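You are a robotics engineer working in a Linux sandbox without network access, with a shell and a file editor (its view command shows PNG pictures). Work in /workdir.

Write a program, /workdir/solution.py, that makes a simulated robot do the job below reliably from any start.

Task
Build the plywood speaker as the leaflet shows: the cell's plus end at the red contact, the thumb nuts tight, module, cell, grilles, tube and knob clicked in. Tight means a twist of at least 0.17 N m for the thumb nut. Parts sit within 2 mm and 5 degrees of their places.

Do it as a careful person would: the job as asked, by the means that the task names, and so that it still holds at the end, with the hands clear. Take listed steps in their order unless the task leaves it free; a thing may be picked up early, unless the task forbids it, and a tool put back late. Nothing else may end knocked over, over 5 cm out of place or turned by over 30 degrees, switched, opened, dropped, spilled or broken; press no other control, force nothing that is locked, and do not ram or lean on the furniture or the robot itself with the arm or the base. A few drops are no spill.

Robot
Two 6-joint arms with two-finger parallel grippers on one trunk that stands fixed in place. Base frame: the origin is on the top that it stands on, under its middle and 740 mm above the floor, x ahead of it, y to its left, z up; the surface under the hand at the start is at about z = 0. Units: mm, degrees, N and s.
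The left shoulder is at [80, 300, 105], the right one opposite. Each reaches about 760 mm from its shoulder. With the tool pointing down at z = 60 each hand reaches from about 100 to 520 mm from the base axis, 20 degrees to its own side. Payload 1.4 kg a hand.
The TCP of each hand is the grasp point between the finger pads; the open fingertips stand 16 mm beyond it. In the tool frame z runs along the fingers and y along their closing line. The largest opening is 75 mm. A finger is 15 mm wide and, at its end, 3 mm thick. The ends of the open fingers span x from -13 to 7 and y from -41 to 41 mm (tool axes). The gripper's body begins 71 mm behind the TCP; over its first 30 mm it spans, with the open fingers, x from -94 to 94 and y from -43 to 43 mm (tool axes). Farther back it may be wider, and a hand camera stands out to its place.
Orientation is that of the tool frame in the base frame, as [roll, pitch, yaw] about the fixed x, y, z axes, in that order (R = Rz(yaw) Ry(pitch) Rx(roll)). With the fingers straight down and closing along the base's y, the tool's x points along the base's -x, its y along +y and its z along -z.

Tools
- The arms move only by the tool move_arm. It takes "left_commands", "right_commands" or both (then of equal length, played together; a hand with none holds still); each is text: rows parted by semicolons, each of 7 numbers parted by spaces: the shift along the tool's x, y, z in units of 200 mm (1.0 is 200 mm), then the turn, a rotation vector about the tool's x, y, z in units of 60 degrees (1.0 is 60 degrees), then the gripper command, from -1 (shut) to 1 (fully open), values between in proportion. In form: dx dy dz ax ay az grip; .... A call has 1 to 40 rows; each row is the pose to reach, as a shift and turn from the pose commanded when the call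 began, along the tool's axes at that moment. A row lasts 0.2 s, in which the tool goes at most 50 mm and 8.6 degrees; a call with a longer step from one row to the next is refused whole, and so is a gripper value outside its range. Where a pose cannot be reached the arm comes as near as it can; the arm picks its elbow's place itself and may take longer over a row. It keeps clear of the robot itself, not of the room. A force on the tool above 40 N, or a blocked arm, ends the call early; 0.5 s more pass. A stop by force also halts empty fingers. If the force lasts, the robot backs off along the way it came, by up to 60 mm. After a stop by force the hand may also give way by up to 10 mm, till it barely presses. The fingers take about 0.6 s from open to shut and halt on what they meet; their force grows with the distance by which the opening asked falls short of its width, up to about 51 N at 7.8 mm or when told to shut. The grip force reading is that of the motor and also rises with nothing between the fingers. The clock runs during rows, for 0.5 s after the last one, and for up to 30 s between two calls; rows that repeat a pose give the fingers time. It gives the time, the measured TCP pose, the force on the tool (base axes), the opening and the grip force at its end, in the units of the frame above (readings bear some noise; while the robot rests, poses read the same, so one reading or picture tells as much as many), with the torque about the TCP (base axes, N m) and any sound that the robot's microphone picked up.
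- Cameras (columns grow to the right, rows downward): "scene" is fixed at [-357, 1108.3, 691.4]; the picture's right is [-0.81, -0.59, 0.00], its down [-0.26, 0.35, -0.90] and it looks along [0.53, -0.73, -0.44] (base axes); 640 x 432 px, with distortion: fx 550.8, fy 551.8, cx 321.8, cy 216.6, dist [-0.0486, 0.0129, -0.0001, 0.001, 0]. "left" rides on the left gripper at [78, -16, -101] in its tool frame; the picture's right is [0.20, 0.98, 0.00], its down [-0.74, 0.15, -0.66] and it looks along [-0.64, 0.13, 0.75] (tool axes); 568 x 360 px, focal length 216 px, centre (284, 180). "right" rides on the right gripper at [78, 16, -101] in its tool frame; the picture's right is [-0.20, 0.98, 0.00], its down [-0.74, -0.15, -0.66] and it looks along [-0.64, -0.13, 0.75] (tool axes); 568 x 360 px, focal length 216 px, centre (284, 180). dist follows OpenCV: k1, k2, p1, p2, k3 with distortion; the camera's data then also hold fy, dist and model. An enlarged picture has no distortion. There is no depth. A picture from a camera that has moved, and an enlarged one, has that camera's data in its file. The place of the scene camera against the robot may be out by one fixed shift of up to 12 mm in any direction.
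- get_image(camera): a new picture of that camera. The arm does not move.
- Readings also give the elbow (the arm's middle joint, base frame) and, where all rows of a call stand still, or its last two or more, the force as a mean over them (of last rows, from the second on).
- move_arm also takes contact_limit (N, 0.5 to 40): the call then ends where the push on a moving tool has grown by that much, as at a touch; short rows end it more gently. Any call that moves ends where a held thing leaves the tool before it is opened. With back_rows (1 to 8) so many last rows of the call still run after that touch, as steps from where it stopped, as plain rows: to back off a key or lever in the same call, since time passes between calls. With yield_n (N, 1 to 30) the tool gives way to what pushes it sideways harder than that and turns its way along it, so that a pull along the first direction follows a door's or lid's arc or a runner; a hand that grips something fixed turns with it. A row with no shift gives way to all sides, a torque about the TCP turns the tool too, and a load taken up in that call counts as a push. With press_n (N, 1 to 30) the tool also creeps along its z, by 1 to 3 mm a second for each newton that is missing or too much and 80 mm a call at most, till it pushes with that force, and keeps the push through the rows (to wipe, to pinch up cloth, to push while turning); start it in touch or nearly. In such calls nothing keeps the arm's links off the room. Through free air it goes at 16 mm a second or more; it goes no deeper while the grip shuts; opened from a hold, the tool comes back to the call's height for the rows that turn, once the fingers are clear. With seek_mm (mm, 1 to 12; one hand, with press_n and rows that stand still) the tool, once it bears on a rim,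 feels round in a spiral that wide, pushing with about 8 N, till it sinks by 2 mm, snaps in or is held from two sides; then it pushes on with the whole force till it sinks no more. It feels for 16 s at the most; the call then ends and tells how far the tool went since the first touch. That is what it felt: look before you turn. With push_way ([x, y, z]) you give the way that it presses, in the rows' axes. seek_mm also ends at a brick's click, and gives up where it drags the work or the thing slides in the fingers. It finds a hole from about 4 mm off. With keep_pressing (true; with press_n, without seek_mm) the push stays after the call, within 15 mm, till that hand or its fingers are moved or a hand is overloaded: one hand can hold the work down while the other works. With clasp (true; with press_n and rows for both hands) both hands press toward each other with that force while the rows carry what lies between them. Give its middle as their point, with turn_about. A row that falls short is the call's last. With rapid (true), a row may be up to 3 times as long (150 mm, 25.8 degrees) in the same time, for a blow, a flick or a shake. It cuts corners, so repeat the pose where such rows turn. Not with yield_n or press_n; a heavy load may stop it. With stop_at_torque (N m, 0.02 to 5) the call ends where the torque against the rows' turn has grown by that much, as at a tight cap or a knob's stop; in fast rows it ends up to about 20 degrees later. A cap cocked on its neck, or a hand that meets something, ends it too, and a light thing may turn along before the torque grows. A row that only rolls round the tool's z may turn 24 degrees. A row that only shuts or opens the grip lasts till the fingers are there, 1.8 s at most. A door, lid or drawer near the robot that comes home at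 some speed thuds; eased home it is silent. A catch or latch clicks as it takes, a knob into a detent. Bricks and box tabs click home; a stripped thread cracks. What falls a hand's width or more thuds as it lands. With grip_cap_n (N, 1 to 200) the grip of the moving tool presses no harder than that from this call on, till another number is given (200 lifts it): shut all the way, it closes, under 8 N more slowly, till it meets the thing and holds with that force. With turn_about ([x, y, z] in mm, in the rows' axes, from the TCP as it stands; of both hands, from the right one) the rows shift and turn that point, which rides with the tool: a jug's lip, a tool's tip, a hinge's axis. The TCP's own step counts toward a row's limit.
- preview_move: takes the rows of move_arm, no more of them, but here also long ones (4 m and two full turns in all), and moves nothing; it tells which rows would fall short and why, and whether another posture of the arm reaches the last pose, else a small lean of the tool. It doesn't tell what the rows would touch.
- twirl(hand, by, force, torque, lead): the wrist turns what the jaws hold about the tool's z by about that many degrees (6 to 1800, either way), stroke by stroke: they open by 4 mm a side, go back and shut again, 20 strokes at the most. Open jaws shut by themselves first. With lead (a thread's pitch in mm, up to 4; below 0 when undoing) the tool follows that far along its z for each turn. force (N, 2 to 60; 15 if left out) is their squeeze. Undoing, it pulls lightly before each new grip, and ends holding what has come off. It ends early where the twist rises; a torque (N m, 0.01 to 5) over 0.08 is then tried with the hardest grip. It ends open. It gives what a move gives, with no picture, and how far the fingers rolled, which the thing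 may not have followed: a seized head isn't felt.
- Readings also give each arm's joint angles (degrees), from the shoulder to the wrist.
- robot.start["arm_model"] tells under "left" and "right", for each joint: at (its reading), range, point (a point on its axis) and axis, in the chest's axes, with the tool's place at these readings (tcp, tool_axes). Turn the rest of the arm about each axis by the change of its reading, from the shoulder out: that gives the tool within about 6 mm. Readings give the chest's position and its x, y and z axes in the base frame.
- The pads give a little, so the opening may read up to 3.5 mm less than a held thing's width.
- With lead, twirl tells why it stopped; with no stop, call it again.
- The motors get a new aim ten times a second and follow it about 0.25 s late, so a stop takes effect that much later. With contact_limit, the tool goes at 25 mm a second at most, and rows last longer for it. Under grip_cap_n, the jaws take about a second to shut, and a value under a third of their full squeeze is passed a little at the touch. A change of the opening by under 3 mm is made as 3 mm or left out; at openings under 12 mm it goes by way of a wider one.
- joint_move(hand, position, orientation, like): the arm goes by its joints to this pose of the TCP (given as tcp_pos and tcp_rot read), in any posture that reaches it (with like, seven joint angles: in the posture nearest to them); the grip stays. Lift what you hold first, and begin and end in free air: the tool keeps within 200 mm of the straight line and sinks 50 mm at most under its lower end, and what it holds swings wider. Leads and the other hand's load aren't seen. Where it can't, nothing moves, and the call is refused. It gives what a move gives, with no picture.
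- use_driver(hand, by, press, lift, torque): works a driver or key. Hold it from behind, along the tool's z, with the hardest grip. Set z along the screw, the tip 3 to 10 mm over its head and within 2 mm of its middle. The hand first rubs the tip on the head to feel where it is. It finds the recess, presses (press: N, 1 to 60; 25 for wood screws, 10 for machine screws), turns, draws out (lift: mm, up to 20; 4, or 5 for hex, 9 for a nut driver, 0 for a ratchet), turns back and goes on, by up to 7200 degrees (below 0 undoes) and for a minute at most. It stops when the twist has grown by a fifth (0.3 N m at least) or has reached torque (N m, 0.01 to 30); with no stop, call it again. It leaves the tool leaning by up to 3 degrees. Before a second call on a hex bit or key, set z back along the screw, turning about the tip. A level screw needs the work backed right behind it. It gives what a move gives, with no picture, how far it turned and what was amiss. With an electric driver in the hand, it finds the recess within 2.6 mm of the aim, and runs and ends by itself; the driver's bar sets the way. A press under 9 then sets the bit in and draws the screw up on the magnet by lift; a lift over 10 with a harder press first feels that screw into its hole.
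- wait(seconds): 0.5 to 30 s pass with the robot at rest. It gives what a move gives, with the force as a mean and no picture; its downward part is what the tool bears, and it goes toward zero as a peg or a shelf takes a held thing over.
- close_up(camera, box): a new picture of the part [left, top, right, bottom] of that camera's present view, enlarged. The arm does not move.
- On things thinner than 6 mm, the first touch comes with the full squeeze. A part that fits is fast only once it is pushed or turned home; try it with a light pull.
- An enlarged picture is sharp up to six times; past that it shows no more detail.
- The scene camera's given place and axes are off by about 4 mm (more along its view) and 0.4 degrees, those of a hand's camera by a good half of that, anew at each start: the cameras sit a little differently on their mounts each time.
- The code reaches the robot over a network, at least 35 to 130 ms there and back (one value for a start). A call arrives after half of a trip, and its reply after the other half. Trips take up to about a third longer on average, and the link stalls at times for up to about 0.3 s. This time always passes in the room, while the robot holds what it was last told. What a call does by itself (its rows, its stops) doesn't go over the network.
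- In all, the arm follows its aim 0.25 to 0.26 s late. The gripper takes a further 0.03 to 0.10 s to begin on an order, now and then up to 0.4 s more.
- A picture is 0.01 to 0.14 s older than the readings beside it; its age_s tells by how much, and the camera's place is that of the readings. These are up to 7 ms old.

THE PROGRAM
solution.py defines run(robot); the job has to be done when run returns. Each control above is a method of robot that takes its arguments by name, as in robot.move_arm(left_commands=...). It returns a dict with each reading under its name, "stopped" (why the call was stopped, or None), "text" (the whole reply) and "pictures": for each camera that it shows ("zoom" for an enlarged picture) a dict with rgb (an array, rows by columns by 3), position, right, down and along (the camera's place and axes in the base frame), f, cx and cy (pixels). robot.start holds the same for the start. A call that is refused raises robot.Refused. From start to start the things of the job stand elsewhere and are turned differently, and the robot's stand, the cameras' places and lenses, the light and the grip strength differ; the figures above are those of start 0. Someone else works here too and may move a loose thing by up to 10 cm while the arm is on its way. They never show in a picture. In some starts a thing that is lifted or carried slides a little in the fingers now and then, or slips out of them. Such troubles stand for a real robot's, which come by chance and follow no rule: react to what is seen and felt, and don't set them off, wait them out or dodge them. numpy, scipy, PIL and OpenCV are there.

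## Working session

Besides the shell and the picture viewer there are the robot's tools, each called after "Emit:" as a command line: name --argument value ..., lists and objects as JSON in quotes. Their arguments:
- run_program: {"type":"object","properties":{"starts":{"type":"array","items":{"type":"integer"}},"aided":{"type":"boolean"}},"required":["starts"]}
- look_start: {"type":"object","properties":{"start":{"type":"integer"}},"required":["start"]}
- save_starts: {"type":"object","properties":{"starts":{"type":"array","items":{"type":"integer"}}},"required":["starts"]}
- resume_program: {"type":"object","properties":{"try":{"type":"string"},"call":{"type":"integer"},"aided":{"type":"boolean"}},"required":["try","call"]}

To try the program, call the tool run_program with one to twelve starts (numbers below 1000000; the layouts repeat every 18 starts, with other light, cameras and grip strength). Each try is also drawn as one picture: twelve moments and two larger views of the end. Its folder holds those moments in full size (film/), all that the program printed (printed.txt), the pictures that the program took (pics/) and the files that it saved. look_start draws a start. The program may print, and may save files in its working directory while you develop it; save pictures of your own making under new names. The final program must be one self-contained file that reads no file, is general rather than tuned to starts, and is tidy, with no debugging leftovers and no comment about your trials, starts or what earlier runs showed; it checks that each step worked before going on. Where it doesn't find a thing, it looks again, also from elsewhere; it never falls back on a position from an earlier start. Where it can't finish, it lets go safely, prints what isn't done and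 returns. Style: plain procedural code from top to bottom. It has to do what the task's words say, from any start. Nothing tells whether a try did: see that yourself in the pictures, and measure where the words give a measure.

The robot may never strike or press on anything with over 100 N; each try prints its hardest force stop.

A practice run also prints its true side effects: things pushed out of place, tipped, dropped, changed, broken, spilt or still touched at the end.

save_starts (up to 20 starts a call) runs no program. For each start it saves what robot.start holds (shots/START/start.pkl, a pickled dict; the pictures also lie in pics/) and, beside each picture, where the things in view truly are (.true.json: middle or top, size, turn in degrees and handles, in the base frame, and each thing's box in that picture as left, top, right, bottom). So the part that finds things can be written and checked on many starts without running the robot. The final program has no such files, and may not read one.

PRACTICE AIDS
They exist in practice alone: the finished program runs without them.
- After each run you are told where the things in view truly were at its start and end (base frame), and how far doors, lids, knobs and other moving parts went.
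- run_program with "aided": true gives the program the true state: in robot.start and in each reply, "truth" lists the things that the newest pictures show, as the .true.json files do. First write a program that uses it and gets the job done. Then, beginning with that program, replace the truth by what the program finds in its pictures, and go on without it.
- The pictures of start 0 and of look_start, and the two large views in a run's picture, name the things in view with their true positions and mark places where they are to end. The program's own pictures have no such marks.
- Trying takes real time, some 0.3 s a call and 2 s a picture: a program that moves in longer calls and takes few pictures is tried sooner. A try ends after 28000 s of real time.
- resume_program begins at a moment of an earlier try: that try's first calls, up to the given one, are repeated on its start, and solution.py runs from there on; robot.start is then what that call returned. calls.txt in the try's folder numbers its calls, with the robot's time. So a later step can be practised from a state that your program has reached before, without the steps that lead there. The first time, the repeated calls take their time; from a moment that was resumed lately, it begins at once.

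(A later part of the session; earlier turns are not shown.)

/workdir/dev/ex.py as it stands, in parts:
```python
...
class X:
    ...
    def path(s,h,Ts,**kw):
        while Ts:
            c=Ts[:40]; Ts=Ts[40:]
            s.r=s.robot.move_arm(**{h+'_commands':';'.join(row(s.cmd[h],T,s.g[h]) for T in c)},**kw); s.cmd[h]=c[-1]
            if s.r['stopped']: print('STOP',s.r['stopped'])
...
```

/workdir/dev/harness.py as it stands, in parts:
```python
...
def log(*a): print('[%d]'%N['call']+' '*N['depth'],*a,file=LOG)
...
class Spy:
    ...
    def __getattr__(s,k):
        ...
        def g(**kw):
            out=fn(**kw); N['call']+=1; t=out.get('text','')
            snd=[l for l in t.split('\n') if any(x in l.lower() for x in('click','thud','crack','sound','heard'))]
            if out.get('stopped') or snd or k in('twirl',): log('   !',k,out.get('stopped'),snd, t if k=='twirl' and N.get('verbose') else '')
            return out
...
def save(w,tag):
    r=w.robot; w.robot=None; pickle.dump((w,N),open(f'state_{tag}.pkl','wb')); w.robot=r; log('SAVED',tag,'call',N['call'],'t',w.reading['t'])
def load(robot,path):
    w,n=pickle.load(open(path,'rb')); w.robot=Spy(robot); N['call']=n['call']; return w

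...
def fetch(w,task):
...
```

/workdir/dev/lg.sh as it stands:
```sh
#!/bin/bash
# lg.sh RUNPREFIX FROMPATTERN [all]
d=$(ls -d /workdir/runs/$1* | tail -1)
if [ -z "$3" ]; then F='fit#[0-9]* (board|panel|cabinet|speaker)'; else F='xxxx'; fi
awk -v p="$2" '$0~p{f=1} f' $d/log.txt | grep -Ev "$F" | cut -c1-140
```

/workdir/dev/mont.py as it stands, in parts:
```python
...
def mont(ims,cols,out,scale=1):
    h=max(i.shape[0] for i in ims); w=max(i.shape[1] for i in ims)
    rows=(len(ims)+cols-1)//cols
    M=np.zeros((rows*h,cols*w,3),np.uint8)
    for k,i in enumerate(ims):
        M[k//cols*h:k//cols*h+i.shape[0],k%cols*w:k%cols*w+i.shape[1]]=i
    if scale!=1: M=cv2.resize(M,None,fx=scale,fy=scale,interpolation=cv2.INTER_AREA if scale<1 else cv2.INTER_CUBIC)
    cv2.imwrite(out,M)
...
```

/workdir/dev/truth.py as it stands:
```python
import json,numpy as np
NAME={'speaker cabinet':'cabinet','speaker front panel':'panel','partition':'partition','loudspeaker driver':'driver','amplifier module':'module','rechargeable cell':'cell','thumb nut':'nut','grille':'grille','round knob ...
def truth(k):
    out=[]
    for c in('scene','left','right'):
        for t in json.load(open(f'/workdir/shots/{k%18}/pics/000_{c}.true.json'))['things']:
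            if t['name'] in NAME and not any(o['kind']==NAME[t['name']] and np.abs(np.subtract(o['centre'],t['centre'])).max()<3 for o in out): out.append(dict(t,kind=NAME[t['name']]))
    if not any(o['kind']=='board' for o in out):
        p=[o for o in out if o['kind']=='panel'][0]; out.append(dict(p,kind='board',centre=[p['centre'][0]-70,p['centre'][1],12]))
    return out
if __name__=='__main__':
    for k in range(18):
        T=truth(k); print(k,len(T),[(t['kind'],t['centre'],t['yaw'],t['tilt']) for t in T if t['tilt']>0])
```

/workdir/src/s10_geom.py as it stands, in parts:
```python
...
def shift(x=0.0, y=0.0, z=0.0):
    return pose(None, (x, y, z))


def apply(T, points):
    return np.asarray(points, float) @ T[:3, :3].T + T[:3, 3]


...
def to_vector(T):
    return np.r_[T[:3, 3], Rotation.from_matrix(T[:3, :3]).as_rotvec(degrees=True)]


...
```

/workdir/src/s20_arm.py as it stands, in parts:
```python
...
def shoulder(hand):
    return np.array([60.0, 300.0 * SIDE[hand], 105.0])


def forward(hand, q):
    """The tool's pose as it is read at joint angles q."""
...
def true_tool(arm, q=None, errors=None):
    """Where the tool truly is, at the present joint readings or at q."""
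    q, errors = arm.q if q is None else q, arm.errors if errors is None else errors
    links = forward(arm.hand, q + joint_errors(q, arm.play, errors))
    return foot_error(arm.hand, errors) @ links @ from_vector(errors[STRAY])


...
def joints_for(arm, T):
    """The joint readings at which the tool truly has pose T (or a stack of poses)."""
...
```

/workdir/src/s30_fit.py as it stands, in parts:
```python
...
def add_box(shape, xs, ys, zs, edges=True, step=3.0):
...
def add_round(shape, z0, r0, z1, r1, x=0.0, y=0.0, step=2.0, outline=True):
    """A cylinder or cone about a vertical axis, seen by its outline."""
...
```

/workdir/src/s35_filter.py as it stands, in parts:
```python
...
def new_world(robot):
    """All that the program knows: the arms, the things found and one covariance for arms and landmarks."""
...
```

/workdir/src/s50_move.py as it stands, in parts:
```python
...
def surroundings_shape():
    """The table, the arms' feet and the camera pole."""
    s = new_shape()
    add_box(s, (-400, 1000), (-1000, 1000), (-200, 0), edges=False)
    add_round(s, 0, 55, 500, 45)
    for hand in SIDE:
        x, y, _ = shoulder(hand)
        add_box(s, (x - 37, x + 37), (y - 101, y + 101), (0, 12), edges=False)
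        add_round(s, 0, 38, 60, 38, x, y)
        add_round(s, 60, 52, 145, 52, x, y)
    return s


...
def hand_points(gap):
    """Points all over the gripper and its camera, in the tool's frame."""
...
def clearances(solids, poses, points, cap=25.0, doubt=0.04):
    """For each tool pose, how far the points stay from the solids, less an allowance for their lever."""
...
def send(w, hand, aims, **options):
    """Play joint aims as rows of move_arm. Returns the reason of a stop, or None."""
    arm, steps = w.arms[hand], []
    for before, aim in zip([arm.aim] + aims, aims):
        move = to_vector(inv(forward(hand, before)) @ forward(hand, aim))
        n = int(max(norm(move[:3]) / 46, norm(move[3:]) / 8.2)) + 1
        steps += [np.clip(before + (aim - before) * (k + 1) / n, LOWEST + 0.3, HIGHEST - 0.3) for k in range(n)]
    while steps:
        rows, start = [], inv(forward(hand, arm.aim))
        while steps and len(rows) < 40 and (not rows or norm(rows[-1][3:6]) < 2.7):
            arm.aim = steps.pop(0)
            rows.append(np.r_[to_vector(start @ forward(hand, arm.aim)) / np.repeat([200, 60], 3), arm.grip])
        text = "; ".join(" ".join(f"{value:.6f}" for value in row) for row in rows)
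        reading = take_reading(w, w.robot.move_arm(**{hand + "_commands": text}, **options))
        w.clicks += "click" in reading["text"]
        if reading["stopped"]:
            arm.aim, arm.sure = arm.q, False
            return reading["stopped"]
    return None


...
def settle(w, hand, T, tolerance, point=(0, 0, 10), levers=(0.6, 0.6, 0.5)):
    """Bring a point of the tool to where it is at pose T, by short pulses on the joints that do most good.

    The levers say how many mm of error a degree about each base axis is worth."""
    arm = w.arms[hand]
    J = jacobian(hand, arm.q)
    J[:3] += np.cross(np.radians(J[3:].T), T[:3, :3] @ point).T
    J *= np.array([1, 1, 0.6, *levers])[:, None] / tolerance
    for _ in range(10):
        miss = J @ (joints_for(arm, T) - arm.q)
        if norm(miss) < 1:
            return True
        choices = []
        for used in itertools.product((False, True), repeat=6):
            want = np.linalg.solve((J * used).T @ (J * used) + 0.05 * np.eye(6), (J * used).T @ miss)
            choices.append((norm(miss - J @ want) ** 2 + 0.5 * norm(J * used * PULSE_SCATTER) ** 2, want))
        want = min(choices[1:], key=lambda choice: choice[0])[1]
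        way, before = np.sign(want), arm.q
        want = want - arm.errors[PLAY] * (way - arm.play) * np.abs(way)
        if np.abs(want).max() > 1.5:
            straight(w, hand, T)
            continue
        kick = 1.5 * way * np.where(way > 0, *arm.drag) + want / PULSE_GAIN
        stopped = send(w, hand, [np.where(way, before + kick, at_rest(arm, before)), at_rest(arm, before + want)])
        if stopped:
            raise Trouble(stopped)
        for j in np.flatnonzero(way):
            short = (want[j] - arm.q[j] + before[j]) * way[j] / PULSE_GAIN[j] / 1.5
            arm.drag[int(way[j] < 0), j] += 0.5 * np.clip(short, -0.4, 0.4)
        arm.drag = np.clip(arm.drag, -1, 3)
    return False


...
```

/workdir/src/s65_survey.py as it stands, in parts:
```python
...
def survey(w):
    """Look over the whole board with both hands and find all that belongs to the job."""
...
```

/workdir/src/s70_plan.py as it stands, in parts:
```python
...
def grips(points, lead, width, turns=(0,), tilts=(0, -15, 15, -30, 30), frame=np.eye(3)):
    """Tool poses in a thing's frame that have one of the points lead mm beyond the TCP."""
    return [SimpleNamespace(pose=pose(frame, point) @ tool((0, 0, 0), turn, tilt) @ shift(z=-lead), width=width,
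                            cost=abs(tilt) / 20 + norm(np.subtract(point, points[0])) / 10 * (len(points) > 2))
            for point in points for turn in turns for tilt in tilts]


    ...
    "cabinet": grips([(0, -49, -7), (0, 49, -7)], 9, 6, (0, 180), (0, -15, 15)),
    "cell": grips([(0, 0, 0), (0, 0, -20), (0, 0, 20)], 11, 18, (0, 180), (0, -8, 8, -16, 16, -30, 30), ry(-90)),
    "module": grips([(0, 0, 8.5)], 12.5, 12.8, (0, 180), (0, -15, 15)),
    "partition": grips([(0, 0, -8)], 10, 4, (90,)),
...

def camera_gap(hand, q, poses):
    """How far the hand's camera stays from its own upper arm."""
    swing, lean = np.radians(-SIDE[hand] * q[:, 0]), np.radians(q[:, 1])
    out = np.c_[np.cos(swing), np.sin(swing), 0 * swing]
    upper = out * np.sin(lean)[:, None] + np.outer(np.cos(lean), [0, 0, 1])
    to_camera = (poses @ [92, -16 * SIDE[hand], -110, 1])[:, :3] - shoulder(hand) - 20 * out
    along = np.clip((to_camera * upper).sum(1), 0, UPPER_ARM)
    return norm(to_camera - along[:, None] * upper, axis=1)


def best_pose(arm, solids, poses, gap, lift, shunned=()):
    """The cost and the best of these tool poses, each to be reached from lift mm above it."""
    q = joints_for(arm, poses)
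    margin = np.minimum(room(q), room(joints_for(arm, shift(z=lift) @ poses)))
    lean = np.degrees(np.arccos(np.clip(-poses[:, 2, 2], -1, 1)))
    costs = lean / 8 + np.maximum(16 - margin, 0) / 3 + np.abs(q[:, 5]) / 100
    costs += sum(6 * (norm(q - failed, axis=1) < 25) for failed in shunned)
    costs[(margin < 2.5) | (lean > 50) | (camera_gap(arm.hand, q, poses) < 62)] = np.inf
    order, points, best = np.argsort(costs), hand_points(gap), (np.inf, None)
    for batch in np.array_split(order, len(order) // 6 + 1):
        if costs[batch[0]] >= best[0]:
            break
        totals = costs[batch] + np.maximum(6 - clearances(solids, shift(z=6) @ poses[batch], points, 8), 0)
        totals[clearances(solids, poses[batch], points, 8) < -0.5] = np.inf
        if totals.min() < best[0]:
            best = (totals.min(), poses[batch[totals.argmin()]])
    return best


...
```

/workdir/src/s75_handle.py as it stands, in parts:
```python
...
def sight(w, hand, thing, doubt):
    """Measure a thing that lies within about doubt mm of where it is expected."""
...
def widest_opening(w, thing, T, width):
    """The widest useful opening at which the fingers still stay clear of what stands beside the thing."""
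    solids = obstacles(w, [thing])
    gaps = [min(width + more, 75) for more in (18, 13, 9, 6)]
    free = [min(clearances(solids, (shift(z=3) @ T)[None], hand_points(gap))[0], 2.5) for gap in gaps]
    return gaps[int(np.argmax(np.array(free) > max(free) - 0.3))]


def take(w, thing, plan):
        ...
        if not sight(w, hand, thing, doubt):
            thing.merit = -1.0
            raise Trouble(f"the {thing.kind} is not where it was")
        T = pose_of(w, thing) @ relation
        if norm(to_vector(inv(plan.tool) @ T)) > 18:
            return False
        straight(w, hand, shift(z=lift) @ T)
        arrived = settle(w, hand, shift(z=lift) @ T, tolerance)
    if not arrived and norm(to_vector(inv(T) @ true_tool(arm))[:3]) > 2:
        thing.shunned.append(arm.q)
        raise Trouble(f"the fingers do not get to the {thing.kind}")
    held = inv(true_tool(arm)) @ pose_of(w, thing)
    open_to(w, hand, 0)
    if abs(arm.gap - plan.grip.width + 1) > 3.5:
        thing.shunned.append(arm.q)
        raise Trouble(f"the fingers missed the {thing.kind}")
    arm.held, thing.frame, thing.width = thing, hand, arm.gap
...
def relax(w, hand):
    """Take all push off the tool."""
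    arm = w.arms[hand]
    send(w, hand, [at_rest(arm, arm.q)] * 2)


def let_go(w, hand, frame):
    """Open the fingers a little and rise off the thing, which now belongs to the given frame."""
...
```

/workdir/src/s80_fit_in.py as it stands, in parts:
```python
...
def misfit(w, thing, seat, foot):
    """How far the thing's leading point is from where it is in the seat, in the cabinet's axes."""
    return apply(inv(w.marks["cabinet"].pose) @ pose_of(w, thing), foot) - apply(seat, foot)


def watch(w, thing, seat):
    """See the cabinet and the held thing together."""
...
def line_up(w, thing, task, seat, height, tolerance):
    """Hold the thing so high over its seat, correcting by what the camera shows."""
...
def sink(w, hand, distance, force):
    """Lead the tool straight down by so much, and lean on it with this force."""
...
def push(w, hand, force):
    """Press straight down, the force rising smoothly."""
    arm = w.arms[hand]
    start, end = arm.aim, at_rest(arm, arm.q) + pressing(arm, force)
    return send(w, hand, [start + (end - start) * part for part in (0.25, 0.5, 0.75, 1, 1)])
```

```bash
cd /workdir
python3 - <<'E'
p='src/s70_plan.py'; s=open(p).read()
a=s.index('def camera_gap'); b=s.index('def best_pose')
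s=s[:a]+'''def own_gap(hand, q, points):
    """How far the hand stays from where the robot keeps it off the arm's foot, shoulder and upper arm."""
    T = shift(*-shoulder(hand)[:2]) @ forward(hand, q)
    body, camera = apply(T, points[points[:, 0] < 40]), apply(T, [92, -16 * SIDE[hand], -110])
    swing = rz(-SIDE[hand] * q[0])
    upper, to_camera = swing @ ry(q[1])[:, 2], camera - swing @ [20, 0, 105]
    return min((np.abs(body) - [37, 95, 73]).max(1).min(),
               np.maximum(np.hypot(body[:, 0], body[:, 1]) - 60, body[:, 2] - 130).min(),
               max(math.hypot(*camera[:2]) - 69, camera[2] - 144),
               norm(to_camera - upper * np.clip(to_camera @ upper, 0, UPPER_ARM)) - 49)


'''+s[b:]
s=s.replace("(lean > 50) | (camera_gap(arm.hand, q, poses) < 62)]","(lean > 50)]")
s=s.replace('''        if totals.min() < best[0]:
''','''        own = np.array([own_gap(arm.hand, q[k], points) for k in batch])
        totals += np.where(own < 3, np.inf, np.maximum(15 - own, 0) / 2)
        if totals.min() < best[0]:
''')
s=s.replace("(0, -8, 8, -16, 16, -30, 30), ry(-90)),","(0, -8, 8, -16, 16, -30, 30), ry(-90))\n    + grips([(0, 0, 0)], 12, 65, (90, 270), (0,), ry(-90)),")
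open(p,'w').write(s)
p='src/s50_move.py'; s=open(p).read()
s=s.replace('''        x, y, _ = shoulder(hand)
        add_box(s, (x - 37, x + 37), (y - 101, y + 101), (0, 12), edges=False)
        add_round(s, 0, 38, 60, 38, x, y)
        add_round(s, 60, 52, 145, 52, x, y)
''','''        add_round(s, 0, 40, 140, 40, *shoulder(hand)[:2])
''')
open(p,'w').write(s)
E
cd dev; export OMP_NUM_THREADS=1 OPENBLAS_NUM_THREADS=1; (python3 t_plan.py 0 1 2 3 4 5 6 7 8  > /tmp/a.txt 2>&1 &  python3 t_plan.py 9 10 11 12 13 14 15 16 17 > /tmp/b.txt 2>&1; wait); cat /tmp/a.txt /tmp/b.txt | sed 's/ paL[0-9] paL[0-9]//; s/ tuR.*knR[0-9]//'
```

```text
0 (240,78) caL1 ceL7 moL1 paL2 nuL5 nuR11* nuL2 nuR1 drL3 drL20* grR3 grR10  3s
1 (190,8) caL0 ceL27* moR6 paR3 nuR5 nuR10* nuR22* nuR0 drL4 drL1 grR1 grR4  6s
2 (190,8) caR0 ceL4 moL1 paL2 nuL4 nuR11* nuR15* nuR0 drL4 drL21* grR1 grR4  3s
3 (240,6) caR0 ceL14* moL6 paR4 nuR5 nuR11* nuR0 nuR0 drL6 drL-1* grR1 grR7  9s
4 (240,8) caR0 ceL2 moL6 paR5 nuR6 nuR11* nuR0 nuR0 drL5 drL1 grR1 grR4  2s
5 (240,53) caL1 ceL3 moL1 paL2 nuL1 nuL4 nuR0 nuR1 drL4 drL2 grR2 grR7  2s
6 (240,-42) caR1 ceR7 moR6 paR2 nuR3 nuR5 nuR0 nuR0 drL14* drL21* grR1 grR3  3s
7 (240,8) caL12* ceL2 moL6 paR5 nuR6 nuR11* nuR0 nuR0 drL5 drL1 grR1 grR7  3s
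8 (190,18) caL14* ceL7 moL1 paL2 nuL5 nuR11* nuR0 nuR0 drL4 drL1 grR1 grR6 tuR2  4s
9 (240,28) caL1 ceL19* moL1 paL3 nuR11* nuR11* nuL12 nuR1 drL4 drL2 grR1 grR6  8s
10 (190,18) caL0 moL1 paL2 nuR11 nuL10 nuR16* nuR0 drL4 drL1 grR1 grR4  1s
11 (240,8) caR0 ceL5 moL6 paR5 nuR6 nuR11* nuR0 nuR0 drL5 drL1 grR1 grR5  3s
12 (240,8) caR2 ceL5 moL1 paL4 nuL5 nuR11* nuR0 nuR0 drL5 drL25* grR1 grR5  3s
13 (190,13) caR0 ceL4 moL1 paL2 nuR12 nuL9 nuR0 nuR0 drL4 drL1 grR1 grR4  2s
14 (240,8) caL4 ceL4 moL6 paR5 nuR5 nuR11* nuR0 nuR0 drL5 drL3 grR1 grR4  2s
15 (190,13) caR0 ceL32* moL1 paL2 nuR11 nuR10* nuR0 nuR0 drL4 drL1 grR1 grR6  6s
16 (240,8) caR1 ceL2 moL6 paR5 nuR5 nuR11* nuR0 nuR0 drL5 drL3 grR1 grR4  2s
17 (190,8) caL1 ceL4 moL1 paL2 nuL4 nuR11* nuR1 nuR0 drL4 drL1 grR1 grR4  3s
```

```bash
cd /workdir && python3 - <<'E'
p='dev/harness.py'; s=open(p).read()
s=s.replace("('click','thud','crack','sound','heard')","('click','thud','crack','sound','heard','short','could not','reach')")
open(p,'w').write(s)
E
cat > solution.py <<'E'
import sys; sys.path.insert(0,'/workdir/dev')
from harness import *
def run(robot):
    w=load(robot,'/workdir/runs/013_start2/state_cab.pkl')
    N['pkl']=1
    try:
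        for task in JOBS[:3]:
            th,seat=fetch(w,task); h=th.frame
            lib.line_up(w,th,task,seat,task.entry+2,task.tolerance)
            lib.dip(w,h,5)
            left=lib.misfit(w,th,seat,task.foot)[2]
            lib.sink(w,h,left,2); lib.misfit(w,th,seat,task.foot)
            for F in (6,12,18,24,30):
                c=w.clicks; lib.push(w,h,F); lib.misfit(w,th,seat,task.foot)
                if w.clicks>c: break
            lib.relax(w,h); lib.watch(w,th,seat); lib.misfit(w,th,seat,task.foot)
            lib.let_go(w,h,'cabinet'); th.done=True; lib.sight(w,h,th,2); lib.misfit(w,th,seat,task.foot); save(w,task.kind)
    except Exception: log(traceback.format_exc())
E
```

```text
(no output)
```

Emit:
resume_program --try "013_start2" --call 74

```text
start 2: the program ran to its end; ended at 121 s after 18 calls; force stops 0; side effects: speaker kit is still touched; picture: runs/015_start2/film.png
truly, at the start (base frame, mm): speaker cabinet middle [210.0, 23.0, 49.0], turned -90.0 degrees; speaker front panel middle [360.0, 23.0, 24.0], turned -90.0 degrees; partition middle [290.0, 223.0, 34.0], turned -90.0 degrees; loudspeaker driver middle [398.0, 223.0, 28.0], turned -90.0 degrees; partition middle [290.0, 283.0, 34.0], turned -90.0 degrees; loudspeaker driver middle [405.0, 419.0, 20.0], turned -179.0 degrees; amplifier module middle [180.0, 228.0, 39.0], turned -90.0 degrees; rechargeable cell middle [180.0, 318.0, 22.0], turned -90.0 degrees; thumb nut middle [148.0, -193.0, 19.0], turned 126.0 degrees; thumb nut middle [226.0, -154.0, 19.0], turned -113.0 degrees; thumb nut middle [144.0, -236.0, 19.0], turned -80.0 degrees; thumb nut middle [199.0, -236.0, 19.0], turned 50.0 degrees; grille middle [390.0, -182.0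, 16.0], turned -90.0 degrees; grille middle [371.0, -270.0, 16.0], turned -171.0 degrees; bass tube middle [319.0, -207.0, 26.0], turned 2.0 degrees; round knob middle [300.0, -252.0, 19.0], turned -90.0 degrees
truly, at the end (base frame, mm): speaker cabinet middle [188.0, 10.0, 49.0], turned -90.0 degrees; speaker front panel middle [360.0, 23.0, 24.0], turned -90.0 degrees; partition middle [290.0, 223.0, 34.0], turned -90.0 degrees; loudspeaker driver middle [398.0, 223.0, 28.0], turned -90.0 degrees; partition middle [290.0, 283.0, 34.0], turned -90.0 degrees; loudspeaker driver middle [405.0, 419.0, 20.0], turned -179.0 degrees; amplifier module middle [180.0, 228.0, 39.0], turned -90.0 degrees; rechargeable cell middle [180.0, 318.0, 22.0], turned -90.0 degrees; thumb nut middle [148.0, -193.0, 19.0], turned 126.0 degrees; thumb nut middle [226.0, -154.0, 19.0], turned -113.0 degrees; thumb nut middle [144.0, -236.0, 19.0], turned -80.0 degrees; thumb nut middle [199.0, -236.0, 19.0], turned 50.0 degrees; grille middle [390.0, -182.0, 16.0], turned -90.0 degrees; grille middle [371.0, -270.0, 16.0], turned -171.0 degrees; bass tube middle [319.0, -207.0, 26.0], turned 2.0 degrees; round knob middle [300.0, -252.0, 19.0], turned -90.0 degrees
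```

```bash
cd /workdir && dev/lg.sh 015 'PLAN'
```

```text
[74] PLAN cell (186 320 21) left cost 5.0 lean 15 stop None t=96
[75] travel right (239.0 -369.6 160.8) q (-18 -6 102 84 91 -9) miss (0.2 -0.3 0.1 0.2 0.6 0.4)
[76] travel left (187.0 318.7 63.4) q (8 -14 134 79 87 -78) miss (0.2 0.4 0.3 -0.1 -0.1 0.2)
[78] fit#2 cell z2.7 e0.69 c1.00 n149 s0.7 d (-0.2 -2.2 -1.2) (-0.2 -1.2 0.0)
[79] settle True tol 1.5 (-0.1 -0.6 1.0) (-0.1 -0.2 0.4)
[81] fit#4 cell z2.9 e0.75 c0.99 n162 s0.6 d (-0.5 0.0 0.0) (-0.2 -0.0 -1.0)
[92] settle False tol 0.8 (-1.3 0.0 1.9) (0.1 0.7 0.5)
[92] Traceback (most recent call last):
  File "solution.py", line 8, in run
    th,seat=fetch(w,task); h=th.frame
            ~~~~~^^^^^^^^
  File "/workdir/dev/harness.py", line 66, in fetch
    if not lib.take(w,th,plan): continue
           ~~~~~~~~^^^^^^^^^^^
  File "/workdir/src/s75_handle.py", line 78, in take
    raise Trouble(f"the fingers do not get to the {thing.kind}")
lib.Trouble: the fingers do not get to the cell
```

```bash
cd /workdir && dev/lg.sh 015 'PLAN' all | sed -n 4,9p; ls runs/015_start2/dbg; cat > dev/dm.py <<'E'
import sys,glob,cv2; from mont import mont
# dm.py RUN COLS SCALE n n n
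d=sorted(glob.glob('/workdir/runs/'+sys.argv[1]+'*'))[-1]; sc=float(sys.argv[3])
mont([cv2.resize(cv2.imread(glob.glob(d+'/dbg/%03d_*.jpg'%int(n))[0]),None,fx=sc,fy=sc,interpolation=cv2.INTER_AREA) for n in sys.argv[4:]],int(sys.argv[2]),'/workdir/v/a.png')
E
cd dev; python3 dm.py 015 2 1 3 4
```

```text
[77] fit#1 board z1.0 e0.91 c0.95 n178 s1.8 d (1.5 -0.0 1.6) (0.3 -0.7 -0.2)
[78] fit#2 cell z2.7 e0.69 c1.00 n149 s0.7 d (-0.2 -2.2 -1.2) (-0.2 -1.2 0.0)
[79] settle True tol 1.5 (-0.1 -0.6 1.0) (-0.1 -0.2 0.4)
[80] fit#3 board z1.0 e0.90 c0.95 n180 s1.4 d (0.4 1.0 -0.9) (0.2 0.2 0.1)
[81] fit#4 cell z2.9 e0.75 c0.99 n162 s0.6 d (-0.5 0.0 0.0) (-0.2 -0.0 -1.0)
[92] settle False tol 0.8 (-1.3 0.0 1.9) (0.1 0.7 0.5)
001.pkl
001_board.jpg
002.pkl
002_cell.jpg
003.pkl
003_board.jpg
004.pkl
004_cell.jpg
```

View /workdir/v/a.png

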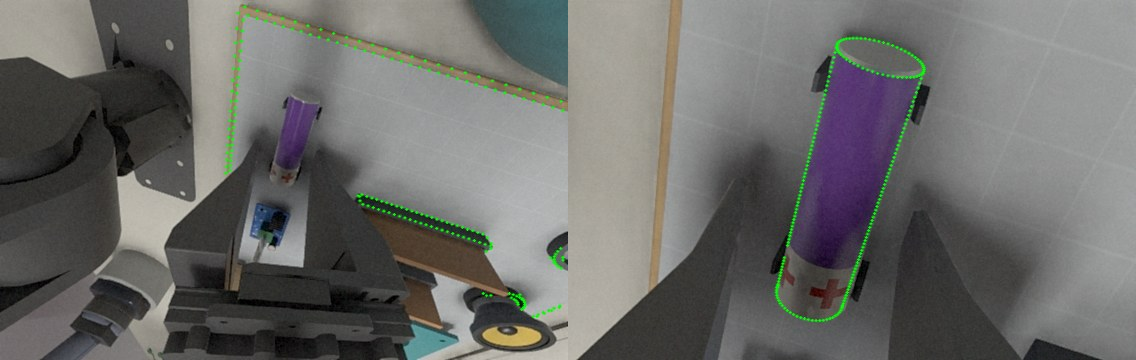

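```bash
cd /workdir && python3 - <<'E'
p='src/s75_handle.py'; s=open(p).read()
s=s.replace('''    free = [min(clearances(solids, (shift(z=3) @ T)[None], hand_points(gap))[0], 2.5) for gap in gaps]
''','''    free = [clearances(solids, T[None], hand_points(gap), 2.5, 0.01)[0] for gap in gaps]
''')
s=s.replace('''    if not arrived and norm(to_vector(inv(T) @ true_tool(arm))[:3]) > 2:''','''    if not arrived and norm(to_vector(inv(T) @ true_tool(arm))[:3] * [0.6, 0.6, 1]) > 2.5:''')
open(p,'w').write(s)
p='src/s50_move.py'; s=open(p).read()
s=s.replace('''    for _ in range(10):
        miss = J @ (joints_for(arm, T) - arm.q)
        if norm(miss) < 1:
            return True
''','''    misses = []
    for _ in range(12):
        miss = J @ (joints_for(arm, T) - arm.q)
        misses.append(norm(miss))
        if misses[-1] < 1 or len(misses) > 5 and min(misses[-5:]) > 0.9 * min(misses[:-5]) and misses[-1] < 1.3 * min(misses):
            break
''').replace('''        arm.drag = np.clip(arm.drag, -1, 3)
    return False''','''        arm.drag = np.clip(arm.drag, DRAG - 0.7, DRAG + 0.9)
    return misses[-1] < 1''')
open(p,'w').write(s)
E
```

```text
(no output)
```

Emit:
resume_program --try "013_start2" --call 74

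```text
start 2: the program ran to its end; ended at 157 s after 50 calls; force stops 0; side effects: none; picture: runs/016_start2/film.png
truly, at the start (base frame, mm): speaker cabinet middle [210.0, 23.0, 49.0], turned -90.0 degrees; speaker front panel middle [360.0, 23.0, 24.0], turned -90.0 degrees; partition middle [290.0, 223.0, 34.0], turned -90.0 degrees; loudspeaker driver middle [398.0, 223.0, 28.0], turned -90.0 degrees; partition middle [290.0, 283.0, 34.0], turned -90.0 degrees; loudspeaker driver middle [405.0, 419.0, 20.0], turned -179.0 degrees; amplifier module middle [180.0, 228.0, 39.0], turned -90.0 degrees; rechargeable cell middle [180.0, 318.0, 22.0], turned -90.0 degrees; thumb nut middle [148.0, -193.0, 19.0], turned 126.0 degrees; thumb nut middle [226.0, -154.0, 19.0], turned -113.0 degrees; thumb nut middle [144.0, -236.0, 19.0], turned -80.0 degrees; thumb nut middle [199.0, -236.0, 19.0], turned 50.0 degrees; grille middle [390.0, -182.0, 16.0], turned -90.0 degrees; grille middle [371.0, -270.0, 16.0], turned -171.0 degrees; bass tube middle [319.0, -207.0, 26.0], turned 2.0 degrees; round knob middle [300.0, -252.0, 19.0], turned -90.0 degrees
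truly, at the end (base frame, mm): speaker cabinet middle [189.0, 10.0, 49.0], turned -90.0 degrees; speaker front panel middle [360.0, 23.0, 24.0], turned -90.0 degrees; partition middle [290.0, 223.0, 34.0], turned -90.0 degrees; loudspeaker driver middle [398.0, 223.0, 28.0], turned -90.0 degrees; partition middle [290.0, 283.0, 34.0], turned -90.0 degrees; loudspeaker driver middle [405.0, 419.0, 20.0], turned -179.0 degrees; rechargeable cell middle [211.0, 10.0, 36.0], turned -90.0 degrees; thumb nut middle [148.0, -193.0, 19.0], turned 126.0 degrees; thumb nut middle [226.0, -154.0, 19.0], turned -113.0 degrees; thumb nut middle [144.0, -236.0, 19.0], turned -80.0 degrees; thumb nut middle [199.0, -236.0, 19.0], turned 50.0 degrees; grille middle [390.0, -182.0, 16.0], turned -90.0 degrees; grille middle [371.0, -270.0, 16.0], turned -171.0 degrees; bass tube middle [319.0, -207.0, 26.0], turned 2.0 degrees; round knob middle [300.0, -252.0, 19.0], turned -90.0 degrees; project board middle [290.0, 23.0, 12.0], turned -90.0 degrees
```

```bash
cd /workdir && dev/lg.sh 016 'open_to'
```

```text
[95] open_to 0 gap 16.8 force 55
[97]  fit#5 cell z2.7 e0.80 c1.00 n104 s1.9 d (0.8 0.1 0.6) (0.0 -0.0 0.3)
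[97] held (0.7 0.6 11.4) z (-1.000 0.006 -0.004) gap 16.8
[98] travel left (206.6 9.7 73.7) q (68 17 97 64 95 -19) miss (-0.0 -0.1 0.5 -0.3 -0.1 0.0)
[100]  fit#10 cell z2.3 e0.75 c1.00 n96 s1.9 d (0.6 0.1 0.7) (-0.1 -0.0 0.2)
[100] held (0.7 0.7 11.5) z (-1.000 0.004 -0.002) gap 16.8
[107] settle True tol 0.5 (-0.0 0.3 -0.6) (0.0 0.1 0.4)
[109]  fit#15 cell z2.3 e0.78 c1.00 n101 s1.6 d (0.6 -0.1 0.5) (-0.2 0.0 0.4)
[109] held (0.5 0.6 11.8) z (-1.000 0.008 -0.005) gap 16.8
[109] misfit (-0.04 0.45 17.29)(-0.1 -0.2 0.6)
[110] dip 5 (208.5 8.3 61.6) (-0.1 0.8 0.2)
[110] misfit (0.07 0.92 14.30)(-0.2 0.3 0.6)
[111] sink (np.float64(14.302415885432133), 2) (208.2 7.7 50.5) F (-0.3 -1.4 8.6) clicks 0
[111] misfit (0.66 0.69 3.14)(-0.1 0.0 0.5)
[112] push (6,) (208.2 7.6 50.6) F (-0.7 -0.5 6.5) clicks 0
[112] misfit (0.82 0.61 3.21)(-0.2 0.0 0.6)
[113] push (12,) (207.7 7.5 49.9) F (-1.6 0.7 10.5) clicks 0
[113] misfit (0.95 0.10 2.54)(-0.3 0.0 0.6)
[114]     ! move_arm None ['heard: snap'] 
[114] push (18,) (207.6 7.3 44.7) F (-1.3 -0.7 14.2) clicks 0
[114] misfit (1.03 -0.07 -2.69)(-0.5 0.4 0.6)
[115] push (24,) (207.4 7.0 43.2) F (-0.8 0.3 23.4) clicks 0
[115] misfit (1.39 -0.22 -4.20)(-0.5 0.4 0.5)
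[116] push (30,) (206.6 8.2 40.2) F (-1.3 1.1 27.3) clicks 0
[116] misfit (0.03 -1.12 -7.11)(-0.7 1.0 0.4)
[119]  fit#20 cell z2.4 e0.84 c1.00 n77 s1.5 d (0.6 -0.6 0.1) (-0.1 0.0 -0.2)
[119] held (-0.1 0.6 12.2) z (-1.000 -0.003 -0.004) gap 16.8
[119] misfit (1.22 1.23 -1.98)(-0.1 0.5 -0.1)
[121] open_to 27 gap 26.7 force 0
[124] fit#24 cell z2.9 e0.84 c1.00 n123 s1.3 d (-0.4 0.0 -0.8) (-0.0 0.0 -0.0)
[124] misfit (1.15 1.16 -2.32)(0.0 0.4 -0.2)
[124] SAVED cell call 124 t 156.5
[124] Traceback (most recent call last):
  File "solution.py", line 8, in run
    th,seat=fetch(w,task); h=th.frame
            ~~~~~^^^^^^^^
  File "/workdir/dev/harness.py", line 64, in fetch
    th=min(th,key=lambda t:norm(pose_of(w,t)[:3,3]-goal[:3,3]))
ValueError: min() iterable argument is empty
```

```bash
cd /workdir && dev/lg.sh 016 'PLAN' all | grep -E 'fit#(1[1-9]|2)' | cut -c1-110; cd dev; python3 dm.py 016 2 1 14 15 21 24
```

```text
[78] fit#2 cell z2.7 e0.77 c1.00 n134 s0.8 d (-0.6 -2.3 -1.6) (-0.5 0.0 -1.1)
[108] fit#11 cabinet z1.0 e0.93 c0.98 n223 s0.8 d (-0.5 0.1 -0.2) (0.1 0.1 -0.1)
[108] fit#12 panel z1.0 e0.91 c1.00 n310 s0.8 d (-0.5 0.2 -0.0) (0.1 0.0 0.1)
[108] fit#13 board z1.0 e0.78 c0.00 n59 s1.3 d (0.2 -0.0 0.3) (-0.3 0.0 0.2)
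[109] fit#14 cabinet z2.3 e0.85 c1.00 n131 s0.2 d (-0.0 0.1 0.0) (-0.0 0.0 -0.0)
[109]  fit#15 cell z2.3 e0.78 c1.00 n101 s1.6 d (0.6 -0.1 0.5) (-0.2 0.0 0.4)
[118] fit#16 cabinet z1.0 e0.91 c0.98 n212 s0.6 d (0.0 -0.2 -0.5) (0.1 0.1 -0.0)
[118] fit#17 panel z1.0 e0.90 c1.00 n264 s1.2 d (-0.7 -0.3 -0.2) (0.2 0.2 0.1)
[118] fit#18 board z1.0 e0.97 c0.50 n7 s1.6 d (-0.3 0.0 -0.6) (0.3 0.3 -0.1)
[119] fit#19 cabinet z2.4 e0.82 c1.00 n120 s0.2 d (0.1 0.0 0.0) (-0.1 0.0 -0.0)
[119]  fit#20 cell z2.4 e0.84 c1.00 n77 s1.5 d (0.6 -0.6 0.1) (-0.1 0.0 -0.2)
[123] fit#21 cabinet z1.0 e0.91 c0.97 n240 s1.1 d (0.5 -0.0 0.6) (-0.2 -0.1 0.0)
[123] fit#22 panel z1.0 e0.92 c1.00 n310 s0.9 d (-0.1 -0.2 0.6) (-0.1 -0.1 0.1)
[123] fit#23 board z1.0 e0.76 c0.16 n58 s1.6 d (0.2 -0.0 0.4) (-0.4 -0.0 0.2)
[124] fit#24 cell z2.9 e0.84 c1.00 n123 s1.3 d (-0.4 0.0 -0.8) (-0.0 0.0 -0.0)
```

View /workdir/v/a.png

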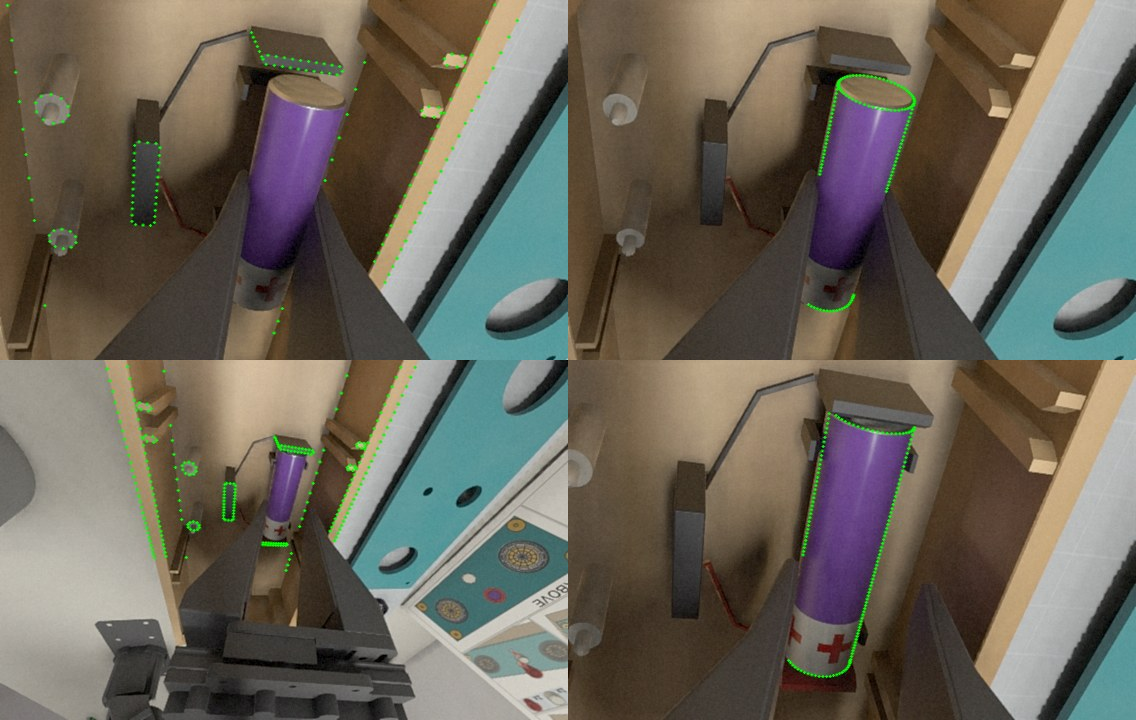

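```bash
cd /workdir
sed -i 's/w.clicks += "click" in reading\["text"\]/w.clicks += "snap" in reading["text"] or "click" in reading["text"]/' src/s50_move.py
cat > solution.py <<'E'
import sys; sys.path.insert(0,'/workdir/dev')
from harness import *
class Stop(Exception): pass
def grab(w,views):
    w.robot=None; pickle.dump((w,views),open('views.pkl','wb')); raise Stop
lib.study_views=grab
def run(robot):
    try: lib.survey(new_world(Spy(robot)))
    except Stop: pass
E
```

```text
(no output)
```

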